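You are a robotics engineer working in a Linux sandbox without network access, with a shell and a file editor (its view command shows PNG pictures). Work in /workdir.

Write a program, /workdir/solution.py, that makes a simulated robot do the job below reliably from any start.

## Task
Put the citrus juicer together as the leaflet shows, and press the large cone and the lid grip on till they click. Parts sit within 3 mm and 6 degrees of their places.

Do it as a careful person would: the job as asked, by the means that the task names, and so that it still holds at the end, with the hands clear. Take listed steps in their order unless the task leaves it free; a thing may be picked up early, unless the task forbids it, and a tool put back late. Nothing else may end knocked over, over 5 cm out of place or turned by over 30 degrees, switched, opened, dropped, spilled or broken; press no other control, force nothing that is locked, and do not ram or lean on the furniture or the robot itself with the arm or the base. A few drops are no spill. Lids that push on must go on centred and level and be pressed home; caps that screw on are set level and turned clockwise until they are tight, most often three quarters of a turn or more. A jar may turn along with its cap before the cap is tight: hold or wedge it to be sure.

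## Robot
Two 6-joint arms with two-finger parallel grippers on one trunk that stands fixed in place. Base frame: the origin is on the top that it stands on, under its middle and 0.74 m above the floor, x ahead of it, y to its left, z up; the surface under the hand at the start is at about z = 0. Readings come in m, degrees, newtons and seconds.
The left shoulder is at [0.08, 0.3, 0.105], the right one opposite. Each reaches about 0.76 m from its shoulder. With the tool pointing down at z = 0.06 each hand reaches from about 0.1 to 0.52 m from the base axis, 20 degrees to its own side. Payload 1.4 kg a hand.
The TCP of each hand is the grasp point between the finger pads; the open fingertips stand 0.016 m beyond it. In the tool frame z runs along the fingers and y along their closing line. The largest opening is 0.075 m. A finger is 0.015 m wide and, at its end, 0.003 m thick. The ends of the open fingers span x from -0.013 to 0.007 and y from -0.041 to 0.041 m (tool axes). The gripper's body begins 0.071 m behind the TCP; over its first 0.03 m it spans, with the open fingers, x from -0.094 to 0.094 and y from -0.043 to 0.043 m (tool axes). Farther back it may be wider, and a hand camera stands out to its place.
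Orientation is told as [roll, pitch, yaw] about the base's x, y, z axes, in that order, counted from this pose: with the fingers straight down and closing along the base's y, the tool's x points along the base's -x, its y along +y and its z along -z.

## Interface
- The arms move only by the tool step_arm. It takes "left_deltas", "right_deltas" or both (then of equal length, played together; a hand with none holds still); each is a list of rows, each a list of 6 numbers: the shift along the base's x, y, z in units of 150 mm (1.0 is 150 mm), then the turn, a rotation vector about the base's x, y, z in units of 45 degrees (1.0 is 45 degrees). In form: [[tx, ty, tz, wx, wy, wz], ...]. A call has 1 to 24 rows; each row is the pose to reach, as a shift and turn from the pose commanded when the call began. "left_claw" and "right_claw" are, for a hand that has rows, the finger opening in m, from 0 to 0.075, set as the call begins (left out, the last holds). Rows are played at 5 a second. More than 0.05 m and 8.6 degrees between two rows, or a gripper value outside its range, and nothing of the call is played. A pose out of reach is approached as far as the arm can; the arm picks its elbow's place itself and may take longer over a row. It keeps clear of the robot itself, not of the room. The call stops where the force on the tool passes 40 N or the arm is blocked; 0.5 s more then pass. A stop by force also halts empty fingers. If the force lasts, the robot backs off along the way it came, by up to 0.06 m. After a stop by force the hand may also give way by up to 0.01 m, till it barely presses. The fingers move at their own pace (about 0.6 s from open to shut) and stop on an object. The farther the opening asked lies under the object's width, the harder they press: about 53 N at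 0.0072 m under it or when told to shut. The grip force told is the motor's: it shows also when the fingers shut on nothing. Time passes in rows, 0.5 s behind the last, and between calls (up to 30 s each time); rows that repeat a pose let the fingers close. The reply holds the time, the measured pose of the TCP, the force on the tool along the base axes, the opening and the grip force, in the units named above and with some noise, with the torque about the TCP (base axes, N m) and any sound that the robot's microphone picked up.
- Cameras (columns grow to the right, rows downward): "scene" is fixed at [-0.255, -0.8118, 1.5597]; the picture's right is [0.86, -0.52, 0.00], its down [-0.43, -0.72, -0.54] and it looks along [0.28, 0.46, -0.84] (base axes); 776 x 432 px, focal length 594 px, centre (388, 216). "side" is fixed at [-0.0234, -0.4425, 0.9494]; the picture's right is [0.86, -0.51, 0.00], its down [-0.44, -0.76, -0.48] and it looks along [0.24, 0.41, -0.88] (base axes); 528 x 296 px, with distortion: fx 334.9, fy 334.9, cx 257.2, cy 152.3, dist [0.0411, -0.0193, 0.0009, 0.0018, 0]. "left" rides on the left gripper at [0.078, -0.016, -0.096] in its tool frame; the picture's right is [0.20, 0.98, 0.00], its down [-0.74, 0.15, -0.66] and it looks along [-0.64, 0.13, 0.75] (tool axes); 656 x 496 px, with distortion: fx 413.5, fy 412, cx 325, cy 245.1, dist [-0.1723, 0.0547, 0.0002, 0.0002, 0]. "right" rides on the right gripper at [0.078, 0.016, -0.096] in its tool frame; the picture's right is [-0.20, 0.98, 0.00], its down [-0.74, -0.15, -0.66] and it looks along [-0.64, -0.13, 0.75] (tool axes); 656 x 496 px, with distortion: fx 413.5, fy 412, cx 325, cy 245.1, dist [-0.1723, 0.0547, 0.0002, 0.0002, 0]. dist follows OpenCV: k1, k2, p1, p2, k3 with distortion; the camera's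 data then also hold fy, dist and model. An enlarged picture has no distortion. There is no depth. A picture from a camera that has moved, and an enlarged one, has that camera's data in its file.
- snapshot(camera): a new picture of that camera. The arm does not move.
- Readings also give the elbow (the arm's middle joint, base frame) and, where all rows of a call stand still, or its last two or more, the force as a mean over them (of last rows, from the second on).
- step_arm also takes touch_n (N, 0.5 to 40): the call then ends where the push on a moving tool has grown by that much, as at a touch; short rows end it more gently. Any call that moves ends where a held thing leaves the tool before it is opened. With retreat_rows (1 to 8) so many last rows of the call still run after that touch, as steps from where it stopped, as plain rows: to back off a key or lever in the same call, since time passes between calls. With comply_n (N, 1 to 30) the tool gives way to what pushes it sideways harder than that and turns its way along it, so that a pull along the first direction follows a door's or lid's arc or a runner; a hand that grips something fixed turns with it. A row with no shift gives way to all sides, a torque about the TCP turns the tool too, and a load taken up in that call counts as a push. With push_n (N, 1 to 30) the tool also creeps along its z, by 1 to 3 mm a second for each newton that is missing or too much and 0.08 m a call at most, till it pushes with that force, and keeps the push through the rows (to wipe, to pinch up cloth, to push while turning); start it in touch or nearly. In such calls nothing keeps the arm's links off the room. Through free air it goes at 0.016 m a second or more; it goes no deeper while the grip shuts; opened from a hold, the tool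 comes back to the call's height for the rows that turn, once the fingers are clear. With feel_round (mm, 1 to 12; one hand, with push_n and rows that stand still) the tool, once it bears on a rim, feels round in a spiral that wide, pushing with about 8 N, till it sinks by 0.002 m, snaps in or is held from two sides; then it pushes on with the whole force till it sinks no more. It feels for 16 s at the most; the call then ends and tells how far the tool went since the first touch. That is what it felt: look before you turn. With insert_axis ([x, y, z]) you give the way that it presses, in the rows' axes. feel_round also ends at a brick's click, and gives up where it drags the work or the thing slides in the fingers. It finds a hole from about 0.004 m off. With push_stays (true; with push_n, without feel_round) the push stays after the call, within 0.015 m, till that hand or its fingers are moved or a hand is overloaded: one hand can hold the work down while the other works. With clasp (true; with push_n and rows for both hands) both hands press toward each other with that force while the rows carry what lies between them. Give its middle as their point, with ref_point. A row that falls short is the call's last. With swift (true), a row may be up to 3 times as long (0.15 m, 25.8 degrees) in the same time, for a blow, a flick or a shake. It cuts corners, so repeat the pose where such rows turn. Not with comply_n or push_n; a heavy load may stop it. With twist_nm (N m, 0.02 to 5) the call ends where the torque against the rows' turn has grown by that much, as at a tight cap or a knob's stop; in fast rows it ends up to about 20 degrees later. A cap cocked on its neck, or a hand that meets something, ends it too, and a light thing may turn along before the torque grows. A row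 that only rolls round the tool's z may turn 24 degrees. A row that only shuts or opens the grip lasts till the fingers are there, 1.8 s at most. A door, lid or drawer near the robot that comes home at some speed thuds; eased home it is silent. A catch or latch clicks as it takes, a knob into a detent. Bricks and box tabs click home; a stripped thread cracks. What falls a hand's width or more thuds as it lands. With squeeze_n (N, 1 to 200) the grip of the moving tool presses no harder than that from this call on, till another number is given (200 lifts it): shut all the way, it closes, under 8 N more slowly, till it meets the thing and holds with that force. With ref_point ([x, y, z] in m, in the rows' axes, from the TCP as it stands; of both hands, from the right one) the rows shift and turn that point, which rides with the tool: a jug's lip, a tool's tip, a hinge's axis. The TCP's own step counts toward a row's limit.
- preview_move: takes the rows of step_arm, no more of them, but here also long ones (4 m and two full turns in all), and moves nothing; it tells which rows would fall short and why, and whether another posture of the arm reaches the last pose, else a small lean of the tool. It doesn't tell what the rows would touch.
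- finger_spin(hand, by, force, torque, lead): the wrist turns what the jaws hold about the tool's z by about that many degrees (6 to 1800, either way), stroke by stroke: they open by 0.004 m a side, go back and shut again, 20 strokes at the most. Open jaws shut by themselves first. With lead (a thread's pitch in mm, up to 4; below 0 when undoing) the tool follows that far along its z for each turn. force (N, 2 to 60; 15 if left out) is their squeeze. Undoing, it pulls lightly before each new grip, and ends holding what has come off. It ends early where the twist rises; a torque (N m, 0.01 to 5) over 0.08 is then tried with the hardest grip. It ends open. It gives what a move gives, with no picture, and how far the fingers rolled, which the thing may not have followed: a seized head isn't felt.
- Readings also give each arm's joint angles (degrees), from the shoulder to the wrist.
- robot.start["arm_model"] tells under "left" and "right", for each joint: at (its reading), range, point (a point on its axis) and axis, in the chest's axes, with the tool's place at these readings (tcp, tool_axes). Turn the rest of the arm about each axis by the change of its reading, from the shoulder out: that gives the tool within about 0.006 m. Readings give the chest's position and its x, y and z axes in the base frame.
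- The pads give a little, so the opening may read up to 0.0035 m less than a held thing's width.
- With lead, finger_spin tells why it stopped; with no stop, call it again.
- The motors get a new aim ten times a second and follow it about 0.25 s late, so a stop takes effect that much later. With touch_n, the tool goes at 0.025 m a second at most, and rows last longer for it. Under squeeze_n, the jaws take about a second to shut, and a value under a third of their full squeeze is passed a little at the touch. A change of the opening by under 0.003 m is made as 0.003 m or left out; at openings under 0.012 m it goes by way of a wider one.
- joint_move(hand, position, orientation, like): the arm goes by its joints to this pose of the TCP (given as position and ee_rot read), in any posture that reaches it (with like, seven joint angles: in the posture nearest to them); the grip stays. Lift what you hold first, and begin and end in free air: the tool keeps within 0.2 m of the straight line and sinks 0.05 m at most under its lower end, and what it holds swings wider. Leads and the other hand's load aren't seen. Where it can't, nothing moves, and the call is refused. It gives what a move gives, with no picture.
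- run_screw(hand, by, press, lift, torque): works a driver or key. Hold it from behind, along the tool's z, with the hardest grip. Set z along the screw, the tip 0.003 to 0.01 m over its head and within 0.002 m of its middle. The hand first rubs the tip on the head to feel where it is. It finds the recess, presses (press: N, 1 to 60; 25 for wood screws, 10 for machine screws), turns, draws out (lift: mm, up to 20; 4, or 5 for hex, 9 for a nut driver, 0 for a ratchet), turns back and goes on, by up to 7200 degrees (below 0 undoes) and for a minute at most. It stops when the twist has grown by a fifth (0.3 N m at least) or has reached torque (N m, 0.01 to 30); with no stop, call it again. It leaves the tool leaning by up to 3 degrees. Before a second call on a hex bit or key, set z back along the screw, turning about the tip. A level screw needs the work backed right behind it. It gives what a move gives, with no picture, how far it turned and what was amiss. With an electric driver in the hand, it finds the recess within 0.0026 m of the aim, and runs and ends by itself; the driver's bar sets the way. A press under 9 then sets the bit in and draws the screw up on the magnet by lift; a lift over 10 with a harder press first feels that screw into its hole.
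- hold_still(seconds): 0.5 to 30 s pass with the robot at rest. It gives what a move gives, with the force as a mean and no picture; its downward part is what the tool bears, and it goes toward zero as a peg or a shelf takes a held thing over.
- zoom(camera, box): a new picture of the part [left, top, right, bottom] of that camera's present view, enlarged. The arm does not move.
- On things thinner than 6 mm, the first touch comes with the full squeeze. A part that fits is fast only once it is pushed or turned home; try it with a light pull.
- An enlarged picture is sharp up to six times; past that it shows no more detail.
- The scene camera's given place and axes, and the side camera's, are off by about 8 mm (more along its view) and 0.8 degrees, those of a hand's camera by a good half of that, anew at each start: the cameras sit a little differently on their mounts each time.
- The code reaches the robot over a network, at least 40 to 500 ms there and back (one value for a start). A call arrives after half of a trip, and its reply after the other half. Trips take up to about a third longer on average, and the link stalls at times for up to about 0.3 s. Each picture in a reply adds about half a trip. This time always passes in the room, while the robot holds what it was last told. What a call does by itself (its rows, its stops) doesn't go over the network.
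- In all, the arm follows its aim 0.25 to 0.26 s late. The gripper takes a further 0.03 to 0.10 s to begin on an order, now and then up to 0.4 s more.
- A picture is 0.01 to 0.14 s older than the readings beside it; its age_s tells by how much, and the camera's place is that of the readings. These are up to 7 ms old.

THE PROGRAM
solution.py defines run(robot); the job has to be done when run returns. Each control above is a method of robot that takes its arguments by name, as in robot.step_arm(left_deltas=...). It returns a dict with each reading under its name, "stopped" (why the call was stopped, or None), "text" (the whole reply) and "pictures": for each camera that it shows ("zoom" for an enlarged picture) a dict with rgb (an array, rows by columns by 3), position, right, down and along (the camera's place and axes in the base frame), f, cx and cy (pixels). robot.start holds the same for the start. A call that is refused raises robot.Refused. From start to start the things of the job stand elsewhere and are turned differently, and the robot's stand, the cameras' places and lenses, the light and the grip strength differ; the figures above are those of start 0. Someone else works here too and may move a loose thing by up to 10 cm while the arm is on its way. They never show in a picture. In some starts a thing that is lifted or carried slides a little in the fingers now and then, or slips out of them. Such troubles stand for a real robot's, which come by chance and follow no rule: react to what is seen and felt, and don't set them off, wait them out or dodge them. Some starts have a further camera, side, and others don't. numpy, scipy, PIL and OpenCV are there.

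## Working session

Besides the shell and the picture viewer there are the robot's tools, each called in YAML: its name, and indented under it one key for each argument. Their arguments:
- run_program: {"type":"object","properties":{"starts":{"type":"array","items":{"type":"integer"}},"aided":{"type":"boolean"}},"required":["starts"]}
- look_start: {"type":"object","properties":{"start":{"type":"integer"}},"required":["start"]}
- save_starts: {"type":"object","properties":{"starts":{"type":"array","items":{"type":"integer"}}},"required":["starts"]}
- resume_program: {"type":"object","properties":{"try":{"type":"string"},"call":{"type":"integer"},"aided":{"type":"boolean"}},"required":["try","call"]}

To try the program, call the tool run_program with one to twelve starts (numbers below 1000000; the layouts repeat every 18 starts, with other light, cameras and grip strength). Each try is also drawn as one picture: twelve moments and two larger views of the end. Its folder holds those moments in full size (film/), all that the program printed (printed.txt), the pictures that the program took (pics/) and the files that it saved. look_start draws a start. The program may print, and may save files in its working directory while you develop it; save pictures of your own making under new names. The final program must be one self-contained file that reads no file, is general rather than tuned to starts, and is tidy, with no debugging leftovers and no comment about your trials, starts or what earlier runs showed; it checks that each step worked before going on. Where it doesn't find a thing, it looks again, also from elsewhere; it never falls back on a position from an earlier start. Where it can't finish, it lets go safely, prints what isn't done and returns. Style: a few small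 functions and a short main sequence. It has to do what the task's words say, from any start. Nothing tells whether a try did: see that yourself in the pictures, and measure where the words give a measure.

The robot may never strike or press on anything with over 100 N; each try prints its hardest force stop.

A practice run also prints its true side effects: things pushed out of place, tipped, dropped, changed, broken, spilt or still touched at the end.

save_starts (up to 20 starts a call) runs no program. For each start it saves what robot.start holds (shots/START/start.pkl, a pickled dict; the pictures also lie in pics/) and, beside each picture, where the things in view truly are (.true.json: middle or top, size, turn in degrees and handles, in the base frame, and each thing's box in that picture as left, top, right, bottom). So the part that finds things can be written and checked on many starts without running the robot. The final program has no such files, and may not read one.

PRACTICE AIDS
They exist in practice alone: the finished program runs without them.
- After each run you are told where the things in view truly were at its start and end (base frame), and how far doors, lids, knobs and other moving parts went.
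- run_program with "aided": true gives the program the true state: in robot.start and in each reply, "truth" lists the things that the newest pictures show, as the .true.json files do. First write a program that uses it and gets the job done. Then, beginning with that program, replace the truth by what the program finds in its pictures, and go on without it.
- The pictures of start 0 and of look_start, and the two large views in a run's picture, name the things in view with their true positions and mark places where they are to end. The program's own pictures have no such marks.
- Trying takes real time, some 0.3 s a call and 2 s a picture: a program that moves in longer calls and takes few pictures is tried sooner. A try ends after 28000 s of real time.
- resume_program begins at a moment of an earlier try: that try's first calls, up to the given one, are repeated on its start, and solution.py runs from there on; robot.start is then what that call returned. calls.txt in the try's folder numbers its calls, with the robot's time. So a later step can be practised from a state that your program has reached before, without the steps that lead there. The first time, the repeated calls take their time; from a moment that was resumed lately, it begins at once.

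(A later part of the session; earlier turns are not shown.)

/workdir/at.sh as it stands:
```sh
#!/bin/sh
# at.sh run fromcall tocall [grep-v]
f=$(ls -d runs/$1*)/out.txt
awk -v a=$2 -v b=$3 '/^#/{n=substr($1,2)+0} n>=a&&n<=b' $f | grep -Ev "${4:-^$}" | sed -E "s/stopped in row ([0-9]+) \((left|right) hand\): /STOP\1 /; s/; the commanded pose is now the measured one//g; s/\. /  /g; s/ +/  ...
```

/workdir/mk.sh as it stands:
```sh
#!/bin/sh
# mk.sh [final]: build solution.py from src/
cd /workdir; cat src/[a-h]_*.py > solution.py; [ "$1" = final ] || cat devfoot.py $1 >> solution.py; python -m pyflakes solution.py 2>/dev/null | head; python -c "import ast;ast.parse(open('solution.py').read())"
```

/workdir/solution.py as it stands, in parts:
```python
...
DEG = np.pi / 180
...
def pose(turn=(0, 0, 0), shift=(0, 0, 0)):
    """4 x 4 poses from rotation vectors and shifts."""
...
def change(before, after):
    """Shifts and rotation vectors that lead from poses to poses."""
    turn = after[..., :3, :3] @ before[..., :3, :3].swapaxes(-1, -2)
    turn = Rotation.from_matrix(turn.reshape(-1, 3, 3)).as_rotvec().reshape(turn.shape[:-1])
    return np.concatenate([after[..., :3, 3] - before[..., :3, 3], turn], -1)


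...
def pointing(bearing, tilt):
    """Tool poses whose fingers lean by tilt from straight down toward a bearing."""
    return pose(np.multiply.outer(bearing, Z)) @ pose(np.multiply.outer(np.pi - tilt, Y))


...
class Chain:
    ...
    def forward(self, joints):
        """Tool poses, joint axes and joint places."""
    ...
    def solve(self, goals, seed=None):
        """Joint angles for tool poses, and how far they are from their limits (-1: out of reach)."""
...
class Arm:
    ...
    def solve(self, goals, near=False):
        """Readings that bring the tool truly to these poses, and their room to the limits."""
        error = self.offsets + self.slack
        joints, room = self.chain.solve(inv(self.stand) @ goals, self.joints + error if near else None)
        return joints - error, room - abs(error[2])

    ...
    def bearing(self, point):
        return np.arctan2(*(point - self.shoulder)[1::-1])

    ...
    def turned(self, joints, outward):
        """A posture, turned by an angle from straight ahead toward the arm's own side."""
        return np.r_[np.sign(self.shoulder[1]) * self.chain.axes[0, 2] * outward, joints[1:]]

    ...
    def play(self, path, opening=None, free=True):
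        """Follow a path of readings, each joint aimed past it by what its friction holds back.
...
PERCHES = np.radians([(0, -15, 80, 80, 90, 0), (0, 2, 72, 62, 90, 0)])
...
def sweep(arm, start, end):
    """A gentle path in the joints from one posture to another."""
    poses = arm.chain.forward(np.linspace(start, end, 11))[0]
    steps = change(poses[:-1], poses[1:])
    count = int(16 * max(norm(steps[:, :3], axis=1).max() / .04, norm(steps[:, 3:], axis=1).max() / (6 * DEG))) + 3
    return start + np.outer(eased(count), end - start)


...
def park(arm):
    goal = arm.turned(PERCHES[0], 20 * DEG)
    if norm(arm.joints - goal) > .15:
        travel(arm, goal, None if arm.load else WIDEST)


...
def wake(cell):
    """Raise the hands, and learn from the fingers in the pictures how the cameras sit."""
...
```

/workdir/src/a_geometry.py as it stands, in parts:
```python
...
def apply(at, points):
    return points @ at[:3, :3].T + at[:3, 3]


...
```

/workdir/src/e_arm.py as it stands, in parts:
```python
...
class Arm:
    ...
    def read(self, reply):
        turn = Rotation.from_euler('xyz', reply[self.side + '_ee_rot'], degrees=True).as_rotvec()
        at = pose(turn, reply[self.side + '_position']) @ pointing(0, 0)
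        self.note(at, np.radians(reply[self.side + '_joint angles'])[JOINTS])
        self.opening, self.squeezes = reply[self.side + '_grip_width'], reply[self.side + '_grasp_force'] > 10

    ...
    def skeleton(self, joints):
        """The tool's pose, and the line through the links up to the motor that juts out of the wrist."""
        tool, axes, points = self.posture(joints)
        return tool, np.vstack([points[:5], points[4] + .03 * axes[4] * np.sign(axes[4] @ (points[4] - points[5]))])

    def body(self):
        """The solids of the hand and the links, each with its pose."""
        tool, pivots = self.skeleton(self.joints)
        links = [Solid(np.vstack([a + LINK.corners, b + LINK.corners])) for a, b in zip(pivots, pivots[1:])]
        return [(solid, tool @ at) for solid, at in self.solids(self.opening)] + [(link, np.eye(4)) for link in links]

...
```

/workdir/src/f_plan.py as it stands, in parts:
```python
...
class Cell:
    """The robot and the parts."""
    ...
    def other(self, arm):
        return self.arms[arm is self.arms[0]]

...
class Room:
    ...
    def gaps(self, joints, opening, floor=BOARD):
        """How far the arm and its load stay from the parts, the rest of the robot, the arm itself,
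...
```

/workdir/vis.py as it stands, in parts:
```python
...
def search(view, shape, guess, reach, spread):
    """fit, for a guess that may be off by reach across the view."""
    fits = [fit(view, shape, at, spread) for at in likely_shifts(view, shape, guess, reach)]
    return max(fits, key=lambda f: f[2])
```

```bash
cd /workdir && W=170 ./at.sh 030_start180 318 365 | head -90; grep -n -B8 -A3 "SETBACK a pose" runs/030_start178/out.txt | cut -c1-220
```

```text
#320 t676 r n24 [278.3 -286.8 206.3] F [-1 1 -3] w 50.8 
#321 t681 r n24 [289.5 -378.2 288.6] F [-1 0 -1] w 50.8 
#322 t683 r n6 [289.7 -378 288.5] F [-1 0 -2] w 74.7 
#323 t689 l n24 [321.8 70.6 255.2] F [0 0 1] w 75.0 
#324 t695 l n24 [115.5 -128.1 116.6] F [0 0 0] w 75.0 
 p126 l small cone: ok 0.74 inn [0 0 0.] 0.0 err [-5.9 -0.4 1.5] tilt 1.0/0
 detect left small cone False 0.74
== plan small cone left tilt 30.9 to None
== pick left small cone 
#326 t703 l n11 [128.3 -194.3 82.9] F [0 -1 1] w 51.0 
 p127 l small cone: ok 0.73 inn [0.2 0 0.2] 0.4 err [-5.9 -0 2.6] tilt 1.1/0
#328 t706 l n8 [127.9 -196.9 73.2] F [0 -2 0] w 51.0 
 p128 l small cone: ok 0.73 inn [-1 -0 -0.7] 0.1 err [-6.3 0 2.6] tilt 1.2/0
#330 t708 l n11 [129.2 -196.9 37] F [0 1 2] w 51.0 ["left hand out of reach, approached as far as the arm can: row 7 (row 7: the arm would meet the robot's body; short by
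!! SETBACK a pose is out of reach
== seek 
== examine small cone
#331 t712 l n12 [118.7 -129.1 104.2] F [-1 -2 1] w 51.0 
#332 t714 l n7 [118.8 -126.8 98.6] F [0 -1 2] w 75.0 
 p129 l small cone: ok 0.72 inn [0 0 0.] 0.0 err [-4.7 -0.3 1.4] tilt 0.9/0
 detect left small cone False 0.72
== plan small cone left tilt 35.9 to None
== pick left small cone 
#334 t721 l n11 [128.2 -178.8 71.2] F [0 6 -1] w 51.0 ["left hand out of reach, approached as far as the arm can: row 6 (row 6: the arm would meet the robot's body; short
!! SETBACK a pose is out of reach
== seek 
== examine small cone
#335 t726 l n18 [147 -157.8 126.8] F [2 -5 2] w 51.0 
#336 t728 l n7 [147.2 -162.6 130.5] F [0 3 0] w 75.0 
 p130 l small cone: ok 0.70 inn [0 0 0.] 0.0 err [-8 1.3 2.6] tilt 0.6/0
 detect left small cone False 0.7
== plan small cone left tilt 30.1 to None
== pick left small cone 
#338 t738 l n19 [112.5 23.2 283.7] F [0 2 -2] w 51.0 
#339 t743 l n18 [126 -203.3 83.9] F [0 0 1] w 51.0 
 p131 l small cone: ok 0.73 inn [-0.4 0.6 1.4] 0.8 err [-7.6 0.8 3.4] tilt 0.8/0
#341 t745 l n8 [126.5 -206.1 75.5] F [0 -3 2] w 51.0 
#342 t748 l n8 [126.3 -203.9 72.8] F [-1 0 0] w 51.0 
#343 t750 l n7 [126.1 -202.5 71.1] F [0 2 -1] w 51.0 
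#344 t752 l n7 [126.3 -200.6 68.8] F [0 3 -1] w 51.0 
#345 t754 l n7 [126.1 -198.7 67.3] F [0 3 -1] w 51.0 
#346 t756 l n8 [127.2 -201.9 70.1] F [1 3 0] w 51.0 
 p132 l small cone: ok 0.75 inn [-0.5 -0 0.6] 0.4 err [-7.7 0.6 3.3] tilt 0.8/0
#348 t758 l n11 [129.3 -204 62.2] F [-1 1 1] w 51.0 ["left hand out of reach, approached as far as the arm can: row 4 (row 4: the arm would meet the robot's body; short b
!! SETBACK a pose is out of reach
== seek 
== examine small cone
#349 t764 l n17 [89 50.8 281.1] F [0 -2 3] w 51.0 
#350 t768 l n17 [108.4 -113.7 151.8] F [0 4 -2] w 51.0 
#351 t770 l n7 [107.6 -112.2 144.1] F [0 0 1] w 75.0 
 p133 l small cone: ok 0.71 inn [0 0 0.] 0.0 err [-7.6 0.3 1.5] tilt 0.8/0
 detect left small cone False 0.71
== plan small cone left tilt 40.9 to None
== pick left small cone 
#353 t779 l n17 [130.2 -191.9 66.7] F [0 0 1] w 51.0 ["left hand out of reach, approached as far as the arm can: row 17 (row 17: the arm would meet the robot's body; shor
!! SETBACK a pose is out of reach
== seek 
== examine small cone
#354 t783 l n12 [153 -131.6 111.4] F [0 0 0] w 51.0 
#355 t784 l n6 [153.7 -131.6 110.7] F [-1 -1 2] w 75.0 
 p134 l small cone: ok 0.75 inn [0 0 0.] 0.0 err [-7.7 0.5 2.6] tilt 1.4/0
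 detect left small cone False 0.75
== plan small cone left tilt 36.3 to None
== pick left small cone 
#357 t792 l n13 [129.5 -185.9 76.1] F [0 0 1] w 51.0 ["left hand out of reach, approached as far as the arm can: row 9 (row 9: the arm would meet the robot's body; short 
!! SETBACK a pose is out of reach
== seek 
== examine small cone
#358 t796 l n12 [111.8 -124 100.6] F [1 1 -1] w 51.0 
#359 t798 l n7 [111.2 -123.4 97.7] F [1 1 1] w 75.0 
 p135 l small cone: ok 0.75 inn [0 0 0.] 0.0 err [-7.9 -0.6 1.7] tilt 1.0/0
 detect left small cone False 0.75
== plan small cone left tilt 31.0 to None
== pick left small cone 
#361 t805 l n11 [123.7 -186.4 74.9] F [-1 5 -2] w 51.0 ["left hand out of reach, approached as far as the arm can: row 6 (row 6: the arm would meet the robot's body; shor
!! SETBACK a pose is out of reach
!! SETBACK giving up
#362 t814 l n23 [273.5 149.6 292.4] F [0 -2 3] w 51.0 
#363 t819 l n23 [291.3 377.5 294.2] F [0 0 0] w 51.0 
#364 t821 l n9 [295.9 370.2 289.6] F [2 2 3] w 75.0 
473-#303 t711 r n6 [433.7  26.3 166.3] F [0 0 0] w 3.1 load [ -0.    0.3 121.2] [-0.2 -0.7] 
474-   p136 l base: ok 0.44 n30 inn [-0.1 -0.1 -0.3] 0.1 sd 0.7 err [13.1 -2.5 -0.1] tilt 0.0/0 true [0. 0. 0.] est [0. 0.]
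475-   p136 l strainer: ok 0.76 n318 inn [ 0.  -0.9  1.2] 0.2 sd 0.9 err [12.9 -3.4  0.4] tilt 0.7/1 true [  0.    1.  120.5] est [-0.2  0.1]
476-   p137 r base: ok 0.66 n12 inn [-0.5  0.1  0. ] 0.1 sd 0.6 err [13.1 -2.5 -0.1] tilt 0.0/0 true [0. 0. 0.] est [ 0. -0.]
477-   p137 r strainer: ok 0.68 n159 inn [ 0.6 -0.3  1.1] 0.1 sd 0.6 err [12.5 -3.5  0.8] tilt 0.7/1 true [  0.    1.  120.5] est [-0.6  0. ]
478-== release right base
479-#306 t713 r n2 [433.4  26.4 166.1] F [0 1 0] w 3.1 load [ -0.3   0.4 120.8] [-0.3 -0.6] 
480-#307 t716 r n6 [433.4  26.4 166.1] F [ 1 -1 -1] w 23.0  
481:!! SETBACK a pose is out of reach
482-#308 t721 r n20 [ 386.  -282.9  322.2] F [1 1 4] w 23.0  
483-#309 t726 r n20 [ 300.6 -387.9  297.6] F [ 0 -1 -3] w 23.0  
484-#310 t728 r n6 [ 300.7 -387.6  297.6] F [ 0 -2  1] w 74.9  
```

```bash
cd /workdir && grep -n "SETBACK\|== plan" runs/030_start185/out.txt | cut -c1-200; grep -h "robot's body" runs/0[2-3]*/out.txt | cut -c1-200 | head -30; grep -lc "out of reach" runs/02[3-9]*/out.txt runs/030*/out.txt
```

```text
118:== plan shaft left tilt 29.4 to None
204:== plan jug left tilt 34.6 to None
294:== plan collar left tilt 29.9 to None
393:== plan strainer right tilt 34.8 to None
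483:== plan pulp disc left tilt 29.9 to None
560:== plan small cone left tilt 30.6 to None
655:== plan large cone left tilt 24.3 to None
749:== plan lid right tilt 45.1 to None
831:== plan lid grip right tilt 31.2 to (array([ 412.1, -200.6,   24. ]), array([0.87, 0.5 , 0.  ]))
866:!! SETBACK the lid grip is not where it was
873:!! SETBACK the lid grip is not where it was
880:!! SETBACK the lid grip is not where it was
886:== plan lid grip right tilt 0.4 to (array([329.5, 124.5,  19.3]), array([0.47, 0.82, 0.34]))
920:== plan lid grip left tilt 30.2 to None
#344 t736 l n11 [ 120.  -133.9   64.4] F [0 1 1] w 62.0  ["left hand out of reach, approached as far as the arm can: row 2 (row 2: the arm would meet the robot's body; short by 0.006 m and 0.0 degrees
#330 t708 l n11 [ 129.2 -196.9   37. ] F [0 1 2] w 51.0  ["left hand out of reach, approached as far as the arm can: row 7 (row 7: the arm would meet the robot's body; short by 0.004 m and 0.0 degrees
#334 t721 l n11 [ 128.2 -178.8   71.2] F [ 0  6 -1] w 51.0  ["left hand out of reach, approached as far as the arm can: row 6 (row 6: the arm would meet the robot's body; short by 0.008 m and 1.0 degr
#348 t758 l n11 [ 129.3 -204.    62.2] F [-1  1  1] w 51.0  ["left hand out of reach, approached as far as the arm can: row 4 (row 4: the arm would meet the robot's body; short by 0.013 m and 1.0 degr
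#353 t779 l n17 [ 130.2 -191.9   66.7] F [0 0 1] w 51.0  ["left hand out of reach, approached as far as the arm can: row 17 (row 17: the arm would meet the robot's body; short by 0.01 m and 1.0 degree
#357 t792 l n13 [ 129.5 -185.9   76.1] F [0 0 1] w 51.0  ["left hand out of reach, approached as far as the arm can: row 9 (row 9: the arm would meet the robot's body; short by 0.005 m and 1.0 degrees
#361 t805 l n11 [ 123.7 -186.4   74.9] F [-1  5 -2] w 51.0  ["left hand out of reach, approached as far as the arm can: row 6 (row 6: the arm would meet the robot's body; short by 0.003 m and 0.0 degr
runs/023_start64/out.txt
runs/025_start95/out.txt
runs/030_start178/out.txt
runs/030_start180/out.txt
```

```bash
cd /workdir && cat t38.py | head -50; cat t10.py | head -60
```

```text
# offline: true gaps on the ways that travel picks
from t10 import *
from scipy.spatial import cKDTree
PATHS=[]
def play(self,path,opening=None,free=True):
    PATHS.append(np.vstack([self.joints,path])); self.joints=path[-1]
    if opening is not None: self.opening=opening
Arm.play=play; Arm.grip=lambda self,o: setattr(self,"opening",o)
def gap(arm,path):
    room=Room(arm); dense=np.vstack([np.linspace(a,b,4)[:-1] for a,b in zip(path,path[1:])]); tools=arm.posture(dense[0])[0]
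    P=arm.chain.forward(dense)[0][:,:3,3]; far=np.minimum(norm(P-P[0],axis=1),norm(P-P[-1],axis=1))>.05
    tree=cKDTree(np.vstack([apply(p.place(),p.shape.skin) for p in arm.cell.parts if p.known and p is not arm.load and p.carrier is not arm.load and p is not arm.cell.holder]))
    g=[tree.query(apply(arm.posture(q)[0]@arm.load.local,arm.load.shape.skin))[0].min() for q in dense[far]]
    return min(g) if g else 1
for n in map(int,sys.argv[1:]):
    cell=world(n); out=[]; t0=time.time()
    for a in cell.arms: a.joints=a.turned(PERCHES[0],20*DEG)
    for part in cell.steps:
        o=part.name.split()[-1][:4]
        try:
          for _ in range(4):
            arm,tool,end=plan(cell,part); cell.spots.append(part.middle()*[1,1,0]); cell.front=max(cell.front,part.middle()[0]+part.shape.radius)
            if end is None: break
            part.local=end
          park(cell.other(arm)); high=rise(cell,part,part.place()); travel(arm,arm.solve(raised(tool,high))[0],span(part)); n1=len(PATHS[-1])
          part.put(raised(part.place(),high)); part.hand_to(arm); arm.load=part; arm.opening=part.design.pinch[2]
          carry(arm,on_axis(cell,part)); o+=f" {gap(arm,PATHS[-1])*1e3:.0f}/{len(PATHS[-1])}"
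          w=cell.other(arm); view_from(w,np.vstack([part.sample(),cell.guide(part,part.design.entry).sample()]),part,slope=25*DEG,distance=.3)
        except Setback as e: o+=' !'+str(e)
        part.hand_to(None); arm.load=None; part.local=on_axis(cell,part); cell.stack.append(part); out.append(o)
    print(n,' | '.join(out),round(time.time()-t0),'rows',sum(map(len,PATHS))); PATHS.clear()
import pickle,glob,sys,time,json
exec(''.join(open(f).read() for f in sorted(glob.glob('src/[a-h]_*.py'))))
exec(open('devfoot.py').read().split('def wrap')[0])
np.set_printoptions(precision=2,suppress=True,linewidth=200)
def world(n):
    st=pickle.load(open(f'shots/{n}/start.pkl','rb')); T={}
    for f in glob.glob(f'shots/{n}/pics/*.true.json'):
        d=json.load(open(f)); d=d if isinstance(d,list) else d.get('things',d)
        for o in d: T[o['name']]=o
    class R: start=st
    cell=Cell(R)
    for p in [cell.base,*cell.steps]:
        t=T[TNAME[p.name]]; p.local=truepose(t)
        if t['tilt']>25: p.local=pose(shift=np.r_[t['centre'][:2],0])@p.shape.resting(t['tilt']*DEG,t['yaw']*DEG)
    cell.handle.local=np.eye(4); cell.holder.shape=HOLDER; cell.holder.local=cell.shaft.place()
    return cell
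if __name__=='__main__':
  for n in map(int,sys.argv[1:]):
    cell=world(n); out=[]; t0=time.time()
    for part in cell.steps:
        o=part.name.split()[0][:5]
        for _ in range(4):
            arm,take,end=plan(cell,part); cell.spots.append(part.middle()*[1,1,0])
            o+=f" {arm.side[0]}{np.degrees(np.arccos(-take[2,2])):.0f}"
            if end is None: break
            o+=f' -> {end[:2,3]} {end[:3,2]}'; part.local=end
        out.append(o)
        part.local=on_axis(cell,part); cell.stack.append(part)
    print(n,cell.base.place()[:2,3],' | '.join(out),round(time.time()-t0))
```

View /workdir/runs/030_start180/film.png

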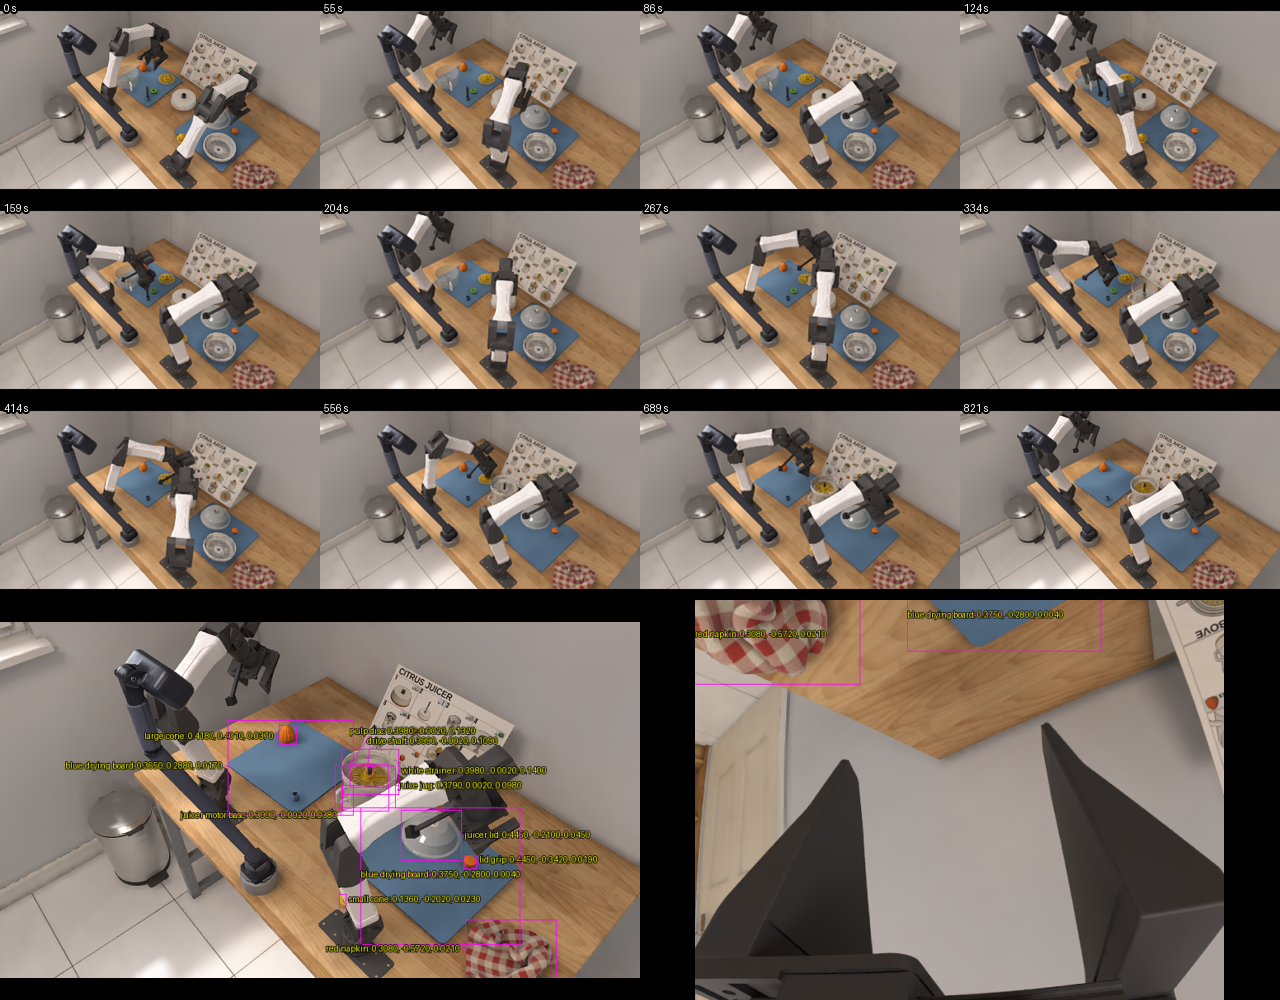

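```bash
cd /workdir && cat > t52.py <<'EOF'
from t10 import *
import re
def load(d):
    L=pickle.load(open(d+'/log.pkl','rb')); return L
st0=pickle.load(open('shots/0/start.pkl','rb'))
for d in ['runs/030_start180','runs/023_start64','runs/025_start95']:
    L=load(d); st=dict(L[0][1],pictures=st0['pictures'])
    class R: start=st
    cell=Cell(R)
    print(d,[ (t['name'],t['centre'],t['tilt']) for t in st.get('truth',[]) if 'small' in t['name']])
    for e in L:
        if e[0]=='call' and e[2]!='zoom':
            r=e[4]
            for a in cell.arms: a.read(r)
            if "out of reach" in r['text']:
                a=cell.arms['right hand out' in r['text']]; o=cell.other(a)
                tool,piv=a.skeleton(a.joints)
                print('#',e[1],re.search(r'out of reach.*',r['text'])[0][50:150]); print('  q',np.degrees(a.joints),'other',np.degrees(o.joints)); print('  piv',(piv*1e3).round().tolist(),'tool',(tool[:3,3]*1e3).round(),tool[:3,2],'y',tool[:3,1])
                post=np.c_[np.full(60,-.03),np.zeros(60),np.linspace(0,.6,60)]
                col=np.linspace(o.shoulder*[1,1,0],o.shoulder+.05*Z,20)
                own=np.linspace(a.shoulder*[1,1,0],a.shoulder+.05*Z,20)
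                up=np.linspace(*o.skeleton(o.joints)[1][1:3],20)
                for nm,P in (('post',post),('othercol',col),('otherupper',up),('owncol',own)):
                    print('   ',nm,[round(1e3*s.gaps(apply(inv(at),P)).min()) for s,at in a.body()])
EOF
python t52.py
```

```text
runs/030_start180 [('small cone', [0.202, -0.181, 0.03], 16)]
# 330 w 7 (row 7: the arm would meet the robot's body; short by 0.004 m and 0.0 degrees)
  q [82.22 34.2  82.16 32.19 94.62 10.41] other [-19.71 -14.67  79.9   80.27  89.9   -0.01]
  piv [[60.0, 300.0, 64.0], [63.0, 280.0, 105.0], [83.0, 133.0, 323.0], [116.0, -111.0, 268.0], [126.0, -183.0, 226.0], [129.0, -208.0, 241.0]] tool [ 134. -198.   41.] [ 0.15 -0.5  -0.85] y [ 0.94  0.33 -0.03]
    post [216, 185, 169, 140, 103, 248, 129, 94, 137, 194]
    othercol [128, 58, 70, 105, 185, 548, 432, 198, 117, 113]
    otherupper [115, 47, 55, 86, 186, 534, 385, 145, 85, 70]
    owncol [422, 422, 405, 389, 332, -32, -12, 221, 379, 450]
# 334 w 6 (row 6: the arm would meet the robot's body; short by 0.008 m and 1.0 degrees)
  q [82.21 27.81 84.61 35.2  94.99  9.37] other [-19.71 -14.67  79.9   80.27  89.9   -0.01]
  piv [[60.0, 300.0, 64.0], [63.0, 280.0, 105.0], [79.0, 158.0, 338.0], [113.0, -89.0, 300.0], [123.0, -161.0, 259.0], [127.0, -186.0, 275.0]] tool [ 133. -179.   74.] [ 0.16 -0.52 -0.84] y [ 0.95  0.31 -0.01]
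    post [207, 166, 151, 129, 95, 248, 144, 94, 119, 177]
    othercol [133, 75, 100, 135, 207, 548, 467, 236, 155, 153]
    otherupper [120, 65, 72, 104, 204, 534, 410, 163, 103, 87]
    owncol [407, 407, 389, 388, 312, -32, -12, 214, 362, 429]
# 348 w 4 (row 4: the arm would meet the robot's body; short by 0.013 m and 1.0 degrees)
  q [ 84.03  35.83  73.57  40.79 104.    26.01] other [-19.7  -14.66  79.89  80.27  89.91   0.  ]
  piv [[60.0, 300.0, 64.0], [62.0, 280.0, 105.0], [78.0, 126.0, 319.0], [104.0, -123.0, 294.0], [112.0, -194.0, 250.0], [114.0, -220.0, 264.0]] tool [ 135. -206.   66.] [ 0.29 -0.45 -0.84] y [ 0.82  0.58 -0.03]
    post [206, 206, 188, 153, 110, 248, 121, 86, 137, 192]
    othercol [139, 71, 80, 115, 166, 548, 421, 207, 126, 127]
    otherupper [130, 60, 62, 82, 165, 533, 379, 130, 71, 55]
    owncol [414, 461, 401, 394, 379, -32, -12, 222, 391, 462]
# 353 w 17 (row 17: the arm would meet the robot's body; short by 0.01 m and 1.0 degrees)
  q [ 77.7   27.69  88.23  27.96  74.37 -18.41] other [-19.7  -14.66  79.89  80.27  89.91   0.  ]
  piv [[60.0, 300.0, 64.0], [64.0, 280.0, 105.0], [90.0, 160.0, 339.0], [143.0, -80.0, 285.0], [159.0, -154.0, 249.0], [164.0, -178.0, 267.0]] tool [ 135. -191.   69.] [-0.14 -0.61 -0.78] y [ 0.98 -0.2  -0.02]
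    post [226, 169, 155, 167, 156, 248, 153, 114, 141, 198]
    othercol [114, 90, 108, 142, 223, 548, 469, 231, 164, 163]
    otherupper [106, 77, 87, 117, 216, 534, 413, 180, 128, 117]
    owncol [440, 400, 381, 350, 321, -32, -12, 212, 348, 422]
# 357 w 9 (row 9: the arm would meet the robot's body; short by 0.005 m and 1.0 degrees)
  q [ 78.87  28.39  83.42  34.85  80.1  -10.29] other [-19.7  -14.66  79.89  80.27  89.91   0.  ]
  piv [[60.0, 300.0, 64.0], [64.0, 280.0, 105.0], [88.0, 157.0, 337.0], [136.0, -88.0, 302.0], [151.0, -160.0, 262.0], [155.0, -185.0, 278.0]] tool [ 134. -185.   78.] [-0.06 -0.56 -0.82] y [ 1.   -0.05 -0.04]
    post [221, 173, 161, 146, 129, 248, 149, 109, 135, 196]
    othercol [119, 84, 106, 140, 215, 548, 465, 238, 163, 161]
    otherupper [111, 66, 76, 112, 207, 534, 409, 171, 120, 107]
    owncol [411, 411, 393, 386, 322, -32, -12, 214, 362, 428]
# 361 w 6 (row 6: the arm would meet the robot's body; short by 0.003 m and 0.0 degrees)
  q [81.93 31.99 76.46 42.12 91.46  6.12] other [-19.72 -14.65  79.88  80.27  89.89  -0.02]
  piv [[60.0, 300.0, 64.0], [63.0, 280.0, 105.0], [83.0, 142.0, 329.0], [118.0, -107.0, 308.0], [128.0, -177.0, 263.0], [131.0, -203.0, 278.0]] tool [ 129. -187.   77.] [ 0.09 -0.48 -0.87] y [ 0.97  0.24 -0.03]
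    post [214, 168, 156, 143, 105, 248, 134, 95, 135, 192]
    othercol [119, 65, 90, 125, 199, 548, 445, 228, 147, 147]
    otherupper [108, 55, 62, 93, 194, 534, 394, 149, 93, 79]
    owncol [416, 416, 401, 415, 311, -32, -12, 219, 380, 445]
runs/023_start64 [('small cone', [0.141, -0.184, 0.023], 0)]
runs/025_start95 [('small cone', [0.148, -0.134, 0.023], 0)]
```

```bash
cd /workdir && grep -l preview *.py; cat x2.py | head -50; grep -h "out of reach" runs/023_start64/out.txt runs/025_start95/out.txt | cut -c1-250
```

```text
x2.py
def _run(robot):
    cell = Cell(robot); rec = []; pv = []
    rng = np.random.default_rng(1); arm = cell.arms[0]
    def goto(a, q): a.play(sweep(a, a.joints, q))
    for a in cell.arms: goto(a, np.r_[0, PERCHES[0, 1:]])
    for n in range(350):
        q = np.radians([rng.choice([0, 45, 90]), rng.uniform(-75, 10), rng.uniform(90, 170), rng.uniform(-30, 85), 90 + rng.normal() * 15, rng.normal() * 30])
        T = arm.chain.forward(q)[0]
        if not .015 < T[2, 3] < .35 or T[2, 2] > -.2 or (q < arm.chain.limits[:, 0]).any() or (q > arm.chain.limits[:, 1]).any(): continue
        row = change(arm.chain.forward(arm.aimed)[0], T) / np.repeat([.15, 45 * DEG], 3)
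        try: r = robot.preview_move(left_deltas=[row.tolist()])['text']
        except robot.Refused as e: r = 'REF ' + str(e)
        pv.append((q, T, r))
    pickle.dump(pv, open("pv.pkl", "wb"))
    def dither(a, goal, amp, rows):
        q = a.solve(goal, near=True)[0]
        k = np.arange(rows); wave = (-1.) ** (k // (1 if rows < 14 else 2)) * np.linspace(1, .3, rows)
        s = np.sign(q - a.joints)
        a.command(np.vstack([q + a.bias + np.outer(wave, amp * FRICTION * s), q + a.bias]))
        a.bias = a.bias + .5 * (q - a.joints)
    def wrist(a, goal, n):
        at, ax, pt = a.posture(a.joints); e = change(at, goal)
        J = np.c_[np.cross(ax, at[:3, 3] - pt), ax].T
        use = [0, 3] if n % 2 == 0 else [3, 4]
        dq = np.zeros(6); dq[use] = np.linalg.solve(J[:2][:, use], e[:2])
        a.play(a.joints + np.outer([.5, 1], dq))
    for a in cell.arms:
        for home in (pose(shift=[.42, .3 * np.sign(a.shoulder[1]), .2]) @ pointing(0, 30 * DEG), pose(shift=[.36, .3 * np.sign(a.shoulder[1]), .17]) @ pointing(0, 25 * DEG)):
            goto(a, a.solve(home)[0])
            for trial in range(25):
                m = trial % 5; a.bias = np.zeros(6)
                a.glide(pose(shift=np.r_[rng.normal(size=2) * .004, .012]) @ home)
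                goal = pose(shift=rng.normal(size=3) * .002) @ home
                a.glide(goal, .008); errs = [change(goal, a.place())]
                for it in range(3):
                    if m == 0: a.glide(goal, .008)
                    elif m == 1: dither(a, goal, 1.8, 8)
                    elif m == 2: dither(a, goal, 1.6, 16)
                    else: wrist(a, goal, m)
                    errs.append(change(goal, a.place()))
                rec.append((m, np.array(errs)))
        goto(a, np.r_[0, PERCHES[0, 1:]])
    pickle.dump((rec, pv), open('rec.pkl', 'wb'))
!! SETBACK a pose is out of reach
!! SETBACK a pose is out of reach
```

```bash
cd /workdir && for r in 023_start64 025_start95; do grep -B6 -A3 "SETBACK a pose" runs/$r/out.txt | cut -c1-160; done; W=170 ./at.sh 030_start185 398 440 | head -80
```

```text
   p145 r pulp disc: ok 0.84 n24 inn [-0.5 -0.1 -0. ] 0.3 sd 0.6 err [-4.9 -0.6  0.2] tilt 0.3/0 true [  1.    0.  123.2]
   p145 r small cone: ok 0.67 n150 inn [ 0.4 -0.3  1.1] 0.2 sd 1.1 err [-3.4 -0.3  0.6] tilt 0.7/1 true [  0.    0.  139.4]
   misfit small cone 0.4 [-0.7 -0.2 -0.1] [ 0.5 -0.1]
== release left base
#393 t817 l n2 [450.7   5.4 162.5] F [-2  0 -1] w 39.7 load [  4.2   1.4 139.5] [-0.6 -0. ] 
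#394 t819 l n6 [450.4   5.2 162.6] F [1 0 0] w 50.5  
!! SETBACK a pose is out of reach
#395 t821 l n6 [450.4   5.2 162.6] F [0 0 1] w 70.7  
#396 t823 l n10 [450.3   5.7 192.5] F [ 0  0 -1] w 70.7  
#397 t828 l n18 [254.7 161.8 295.9] F [ 1 -1  2] w 74.7  
   misfit lid 10.0 [ 0.7 -3.5  8. ] [-0.6  1.2]
!! SETBACK the lid does not sit right
#910 t1886 r n6 [396.    3.4 302.4] F [1 1 3] w 43.9  
#911 t1888 r n10 [395.8   3.8 333.5] F [-1 -1 -3] w 43.9  
!! SETBACK giving up
#912 t1890 r n6 [395.5   4.  330.7] F [2 1 4] w 63.8  
!! SETBACK a pose is out of reach
#913 t1896 l n22 [285.5 384.7 294.8] F [1 1 1] w 74.7  
#914 t1899 r n14 [ 388.1 -262.8  325.7] F [2 0 3] w 74.9  
#915 t1903 r n14 [ 282.  -380.6  292.8] F [-1  1 -2] w 74.9  
#398 t865 r n13 [317.7 -292.3 279] F [-2 0 -3] w 74.9 
#399 t868 r n12 [281.6 -380.2 288.6] F [-1 1 -2] w 74.9 
#400 t872 l n15 [465.5 217.7 224] F [-1 0 0] w 50.9 
#401 t876 l n14 [481.3 285.9 145.8] F [1 0 1] w 50.9 
#402 t878 l n6 [481.3 286.1 145.9] F [2 -1 1] w 74.9 
 p163 l large cone: ok 0.78 inn [0 0 0.] 0.0 err [-7.6 -3 0.2] tilt 10.8/11
 detect left large cone False 0.78
== plan large cone left tilt 24.3 to None
== pick left large cone 
#404 t887 l n11 [541.6 289.8 100.6] F [1 0 1] w 74.9 
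 p164 l large cone: ok 0.73 inn [-0.3 -0.2 0.8] 0.1 err [-7.8 -3.2 1.6] tilt 10.7/11
#406 t890 l n8 [542.1 290 85.3] F [2 0 1] w 74.9 
 p165 l large cone: ok 0.79 inn [-0.2 0.1 0.2] 0.3 err [-7.7 -3.3 1.7] tilt 10.8/11
#408 t894 l n12 [542.3 289.9 33.5] F [3 1 1] w 74.9 
 p166 l large cone: ok 0.75 inn [-0.6 0 0.4] 0.5 err [-7.5 -3.5 1.7] tilt 11.0/11
#410 t896 l n7 [543.4 290.1 28.7] F [3 -1 1] w 74.9 
#411 t898 l n7 [543.1 289.4 28.3] F [0 0 1] w 74.9 
#412 t900 l n7 [543.1 289.7 28.1] F [2 1 1] w 74.9 
#413 t902 l n7 [543 290.1 28] F [4 0 0] w 74.9 
#414 t905 l n7 [542.7 290.5 26.8] F [1 0 1] w 74.9 
#415 t907 l n6 [542.7 290.5 26.9] F [0 0 0] w 56.6 
#416 t910 l n15 [541.1 290.2 97] F [0 0 -1] w 56.6 
 p167 l large cone: ok 0.75 inn [0.4 -0.1 0.3] 0.3 err [-7.7 -3.3 1.9] tilt 11.6/11
== insert left
#418 t915 l n14 [495.5 221.7 247] F [1 0 -2] w 56.6 
#419 t918 l n14 [391.5 8.4 238.8] F [2 -1 2] w 56.6 load [-1.7 -0.5 218] [0.3 -0.1] 
#420 t925 r n23 [284.4 -94.6 314] F [0 0 -1] w 74.9 
 p168 r strainer: ok 0.75 inn [0.9 -0.9 0.5] 0.1 err [-10.6 -4.3 0.8] tilt 0.1/0 true [-1 0 119.5] est [0.3 0.3]
 p169 l small cone: ok 0.82 inn [-0.8 0.1 -1] 0.9 err [-12 -4.2 0.9] tilt 1.0/0 true [0 -1 139.6] est [-0.2 -0.7]
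 p169 l large cone: ok 0.75 inn [0 -0 0.4] 0.4 err [-10.9 -5 0.7] tilt 0.6/0 true [-2 0 218.3] est [-1.3 -0.7]
 p170 r small cone: ok 0.76 inn [-0.2 -1.2 3] 0.6 err [-11.7 -4.1 0.8] tilt 0.6/0 true [0 -1 139.6] est [0.2 -0.6]
 p170 r large cone: ok 0.91 inn [1.2 -0.4 1.1] 0.5 err [-11.5 -4.1 0.9] tilt 0.3/0 true [-2 0 218.3] est [-1.9 0.2]
 misfit small cone 0.3 [-0.2 0.1 0] [0.2 0.6]
== line_up left 
 p171 l small cone: ok 0.83 inn [-0 0.2 -0.4] 0.3 err [-11.6 -4 0.8] tilt 0.6/0 true [0 -1 139.6] est [0.2 -0.5]
 p171 l large cone: ok 0.74 inn [-0 0.1 1.1] 0.4 err [-11.3 -4.2 0.8] tilt 0.6/0 true [-2 0 218.3] est [-1.7 0.1]
 p172 r small cone: ok 0.74 inn [-0 -1 2.3] 0.2 err [-11.4 -3.9 0.7] tilt 0.6/0 true [0 -1 139.6] est [0.4 -0.4]
 p172 r large cone: ok 0.91 inn [0.3 -0.3 1.1] 0.5 err [-11.4 -4 0.8] tilt 0.3/0 true [-2 0 218.3] est [-1.7 0.3]
#426 t930 l n11 [391.2 9.6 210.2] F [1 -1 1] w 56.6 load [-2.2 1 189.6] [-0.4 0.2] 
#427 t932 l n6 [392.4 8.6 210.8] F [2 -1 1] w 56.6 load [-0.9 -0.1 190.2] [-0.7 0.4] 
 p173 l small cone: ok 0.74 inn [-0.7 0.7 0.4] 0.1 err [-11.6 -4.1 0.8] tilt 0.5/0 true [0 -1 139.6] est [0.3 -0.6]
 p173 l large cone: ok 0.75 inn [-0.1 0.1 0.9] 0.1 err [-10.9 -3.6 0.8] tilt 0.7/1 true [-2 -1 190.3] est [-1.2 -0.2]
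 p174 r small cone: ok 0.73 inn [-0.1 -0.3 0.9] 0.3 err [-11.5 -4.1 0.8] tilt 0.5/0 true [0 -1 139.6] est [0.3 -0.6]
 p174 r large cone: ok 0.87 inn [0.3 -0.2 1.5] 0.5 err [-10.9 -3.4 0.9] tilt 0.9/1 true [-2 -1 190.3] est [-1.2 -0.1]
#430 t935 l n6 [391.8 9.9 209.8] F [0 0 -1] w 56.6 load [-1.4 1.3 189.3] [-0.6 0.2] 
#431 t937 l n6 [391.8 9.7 209.9] F [2 -1 0] w 56.6 load [-1.4 1.1 189.3] [-0.7 0.3] 
#432 t939 l n6 [393.3 8.6 210.6] F [1 0 1] w 56.6 load [0.2 -0.2 190.1] [-1 0.6] 
#433 t941 l n6 [392.9 8.7 210.4] F [1 1 0] w 56.6 load [-0.2 -0 189.9] [-0.9 0.5] 
#434 t943 l n6 [392.4 9 210.1] F [-1 1 -1] w 56.6 load [-0.8 0.3 189.6] [-0.8 0.3] 
== lower left 
#435 t946 l n10 [394.2 7.3 198.2] F [1 0 0] w 56.6 load [0.6 -1 177.5] [0.5 -0.7] 
#436 t948 l n9 [392.8 8.9 181.4] F [1 0 0] w 56.6 load [-0.6 0.5 160.7] [0.2 -0.4] 
#437 t951 l n9 [393.4 7.5 165.8] F [0 0 0] w 56.6 load [-0 -0.9 145.2] [0.2 -0] 
#438 t953 l n7 [394.1 7.1 163.8] F [2 -2 2] w 56.6 load [0.8 -1.4 143.2] [-0.2 0.3] 
 p175 l small cone: ok 0.76 inn [-1.3 0.6 -0.2] 0.1 err [-10.8 -2.3 1] tilt 0.5/0 true [-1 -3 139.6] est [0.1 -0.8]
 p175 l large cone: ok 0.69 inn [-0.1 0.1 0.8] 0.5 err [-10.2 -2.7 0.8] tilt 0.5/1 true [-1 -3 143.3] est [0.6 -1.3]
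 p176 r small cone: ok 0.75 inn [-0.5 1 0.9] 0.1 err [-10.7 -2.3 1] tilt 0.4/0 true [-1 -3 139.6] est [0.2 -0.8]
 p176 r large cone: ok 0.82 inn [-0.5 -0.9 -0.3] 0.5 err [-10.2 -3.1 0.3] tilt 0.5/1 true [-1 -3 143.3] est [0.6 -1.6]
== press left
```

```bash
cd /workdir && cat > x6.py <<'EOF'
def _run(robot):
    cell = Cell(robot); pv = []
    rng = np.random.default_rng(1)
    wake(cell)
    for arm, out in ((cell.arms[0], 20), (cell.arms[0], 70), (cell.arms[1], 20)):
        other = cell.other(arm); s = np.sign(arm.shoulder[1])
        park(arm)
        other.play(sweep(other, other.joints, other.turned(PERCHES[0], out * DEG)))
        arm.play(sweep(arm, arm.joints, arm.turned(PERCHES[1], -30 * DEG)))
        n = 0
        while n < 330:
            p = np.array([rng.uniform(.04, .22), s * rng.uniform(-.28, .12), rng.uniform(.02, .2)])
            T = pose(shift=p) @ pointing(arm.bearing(p) + rng.uniform(-50, 50) * DEG, rng.uniform(-10, 50) * DEG)
            q, room = arm.chain.solve(T)
            if room < 3 * DEG: continue
            n += 1
            row = change(arm.chain.forward(arm.aimed)[0], T) / np.repeat([.15, 45 * DEG], 3)
            try: r = robot.preview_move(**{arm.side + '_deltas': [row.tolist()]})['text']
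            except robot.Refused as e: r = 'REF ' + str(e)
            pv.append((arm.side, q, T, other.joints, r))
    pickle.dump(pv, open('pv.pkl', 'wb'))
EOF
cp -r src src_old9; ./mk.sh x6.py; tail -25 solution.py | head -3
```

```text
    except Exception: say(traceback.format_exc())
    finally:
        pickle.dump(LOG, open('log.pkl', 'wb')); open('out.txt', 'w').write('\n'.join(OUT))
```

```bash
cd /workdir && tail -22 solution.py | head -3; sed -n 831,925p runs/030_start185/out.txt | sed -E "s/ +/ /g" | cut -c1-150
```

```text
        print('calls', NCALL[0], 't', NOW[0], 'cpu', round(time.process_time()))
def _run(robot):
    cell = Cell(robot); pv = []
== plan lid grip right tilt 31.2 to (array([ 412.1, -200.6, 24. ]), array([0.87, 0.5 , 0. ]))
== pick right lid grip 
#515 t1135 r n20 [ 403. -476.2 73.8] F [0 0 1] w 52.4 
#516 t1140 r n20 [ 435.4 -469.8 57.9] F [-1 0 0] w 52.4 
 p206 r lid grip: ok 0.74 n262 inn [ 1.4 2. -1.5] 0.4 sd 3.0 err [-13.6 -7.4 4.3] tilt 178.9/180
#518 t1143 r n8 [ 434.3 -470.8 54.4] F [2 0 1] w 52.4 
 p207 r lid grip: ok 0.72 n261 inn [ 0.2 -0.6 -0.7] 0.2 sd 2.0 err [-14. -7.6 4.4] tilt 178.8/180
#520 t1146 r n10 [ 432.5 -468.7 25.9] F [-2 0 -2] w 52.4 
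 p208 r lid grip: ok 0.61 n257 inn [-0.1 0.6 -0.9] 0.9 sd 1.8 err [-14.1 -7.3 4.6] tilt 179.0/180
#522 t1149 r n7 [ 431.9 -469. 24.9] F [-1 0 0] w 52.4 
#523 t1151 r n7 [ 431.2 -469.3 22.8] F [0 0 0] w 52.4 
#524 t1153 r n6 [ 432.7 -468.1 22.4] F [-1 1 0] w 52.8 
#525 t1155 r n6 [ 432.8 -468.9 22.5] F [-1 0 1] w 52.4 
#526 t1157 r n6 [ 433. -468.8 22.6] F [1 0 0] w 52.4 
#527 t1159 r n6 [ 433.2 -469. 22.6] F [0 0 0] w 52.4 
#528 t1161 r n6 [ 433.2 -469.3 22.7] F [1 0 0] w 30.8 
#529 t1164 r n12 [ 433.3 -469.3 62.3] F [1 0 0] w 30.8 
 p209 r lid grip: ok 0.66 n215 inn [ 0.4 -0.4 -0.6] 0.6 sd 2.5 err [-13.6 -7.4 4.8] tilt 178.9/179
== lay_down right 
#531 t1169 r n18 [ 436.6 -312.1 54. ] F [4 0 0] w 30.8 
#532 t1173 r n17 [ 416.7 -200.1 75.1] F [0 0 0] w 30.8 
 p210 r lid grip: ok 0.65 n217 inn [ 0. 0.1 -0.3] 0.9 sd 1.8 err [-11. -3.3 1.2] tilt 105.4/105
#534 t1178 r n13 [ 416.5 -198.9 38.1] F [1 1 0] w 30.8 
#535 t1180 r n9 [ 416.1 -198.5 32.9] F [ 0 -1 4] w 30.8 
== release right 
#536 t1181 r n2 [ 416.3 -198.6 33.1] F [0 0 1] w 30.8 
#537 t1183 r n6 [ 416.4 -199. 33.1] F [ 0 -1 -1] w 52.4 
#538 t1186 r n11 [ 416. -200.2 75.5] F [0 1 0] w 52.4 
== seek 
== examine lid grip
#539 t1191 r n15 [ 375.2 -212.3 130.3] F [1 0 0] w 52.4 
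#540 t1192 r n6 [ 375.3 -212.5 130.4] F [ 1 -1 -1] w 74.5 
 detect right lid grip True False
 p212 r lid grip: ok 0.68 n148 inn [0. 0. 0.] 0.0 sd 100.1 err [-10.5 -5.2 -0.6] tilt 18.2/90
 detect right lid grip False 0.68
!! SETBACK the lid grip is not where it was
== seek 
== examine lid grip
#543 t1200 r n8 [ 371.6 -214.1 124.1] F [1 0 1] w 74.5 
 detect right lid grip False False
 p214 r lid grip: ok 0.68 n148 inn [0. 0. 0.] 0.0 sd 100.1 err [-11.5 -6.4 0.1] tilt 20.3/90
 detect right lid grip False 0.68
!! SETBACK the lid grip is not where it was
== seek 
== examine lid grip
#546 t1208 r n7 [ 369. -215.3 124.1] F [0 0 0] w 74.5 
 detect right lid grip False False
 p216 r lid grip: ok 0.68 n265 inn [0. 0. 0.] 0.0 sd 100.1 err [-10.9 -5.6 -0.8] tilt 88.7/90
 detect right lid grip False 0.68
!! SETBACK the lid grip is not where it was
== seek 
== examine lid grip
#549 t1216 r n7 [ 370.9 -214.8 123.6] F [-1 0 -1] w 74.5 
 p217 r lid grip: ok 0.60 n265 inn [0. 0. 0.] 0.0 sd 100.1 err [-11.5 -6.1 -0.3] tilt 89.8/90
 detect right lid grip True 0.6
== plan lid grip right tilt 0.4 to (array([329.5, 124.5, 19.3]), array([0.47, 0.82, 0.34]))
== pick right lid grip 
#551 t1250 r n14 [ 420.7 -198.6 76.8] F [-3 -1 -1] w 52.4 
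 p218 r lid grip: ok 0.62 n263 inn [ 1.1 0. -2.8] 0.1 sd 3.0 err [-12. -5.6 -0.7] tilt 89.9/90
#553 t1253 r n8 [ 419. -198.9 62.8] F [-2 -1 -1] w 52.4 
 p219 r lid grip: ok 0.59 n264 inn [ 0.4 0.5 -1. ] 0.2 sd 1.9 err [-12.1 -5.5 -0.4] tilt 89.9/90
#555 t1256 r n9 [ 420.7 -198.2 41.3] F [-2 -1 0] w 52.4 
 p220 r lid grip: ok 0.52 n262 inn [-0.1 0.2 -0.7] 0.4 sd 1.6 err [-12.1 -5.5 -0.2] tilt 89.9/90
#557 t1259 r n7 [ 420.3 -198.4 34.3] F [-2 0 0] w 52.4 
#558 t1261 r n6 [ 420.3 -197.2 34.4] F [3 1 1] w 52.4 
#559 t1263 r n6 [ 420.3 -197.6 34.4] F [ 2 0 -1] w 30.8 
#560 t1266 r n11 [ 420. -197.7 73.4] F [0 0 0] w 30.8 
 p221 r lid grip: ok 0.62 n209 inn [-1.1 0.5 0.4] 0.2 sd 2.4 err [-12. -6. 0.7] tilt 90.5/90
== lay_down right 
#562 t1278 r n17 [ 535.9 -193. 288. ] F [-2 -1 -4] w 30.8 
#563 t1282 r n16 [321.2 110.6 277.9] F [1 2 1] w 30.8 
#564 t1286 r n16 [335.2 139.6 76.6] F [2 4 2] w 30.8 
 p222 r lid grip: ok 0.61 n209 inn [-0. -0.1 0.2] 0.2 sd 1.4 err [-9.4 -3.6 0.5] tilt 69.4/70
#566 t1290 r n13 [331.5 133. 36.9] F [0 1 0] w 30.8 
#567 t1292 r n6 [333.7 136.4 39.6] F [1 3 1] w 30.8 
#568 t1295 r n8 [332.9 135.7 35.8] F [1 2 2] w 30.8 
== release right 
#569 t1296 r n2 [332.8 135.7 36. ] F [1 3 1] w 30.8 
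#570 t1298 r n6 [332.8 135.7 36. ] F [1 2 1] w 52.8 
#571 t1301 r n11 [332.2 135. 79.6] F [-2 -4 -2] w 52.8 
== seek 
== examine lid grip
#572 t1310 r n20 [368.4 2.2 314.9] F [2 4 5] w 52.8 
#573 t1315 r n19 [ 219.7 -341.9 367.3] F [-1 0 2] w 52.8 
#574 t1319 r n19 [ 281.1 -381.9 280.9] F [ 0 0 -2] w 52.8 
#575 t1321 r n6 [ 281. -381.6 280.9] F [0 0 0] w 74.9 
#576 t1326 l n21 [289. 158. 130.8] F [ 3 -2 2] w 74.5 
 p223 l lid grip: ok 0.72 n222 inn [0. 0. 0.] 0.0 sd 100.1 err [-9.3 -4.6 -2.5] tilt 67.6/68
 detect left lid grip True 0.72
== plan lid grip left tilt 30.2 to None
== pick left lid grip 
#578 t1340 l n18 [327.9 218.2 103.7] F [-3 0 -2] w 52.4 
#579 t1345 l n18 [338.7 142.2 73.4] F [1 0 0] w 52.4 
 p224 l lid grip: ok 0.78 n219 inn [ 1.5 1.1 -2.3] 0.3 sd 3.1 err [-10.1 -3.7 -2.4] tilt 67.7/68
#581 t1348 l n8 [336.6 142.4 62.2] F [0 0 0] w 52.4 
```

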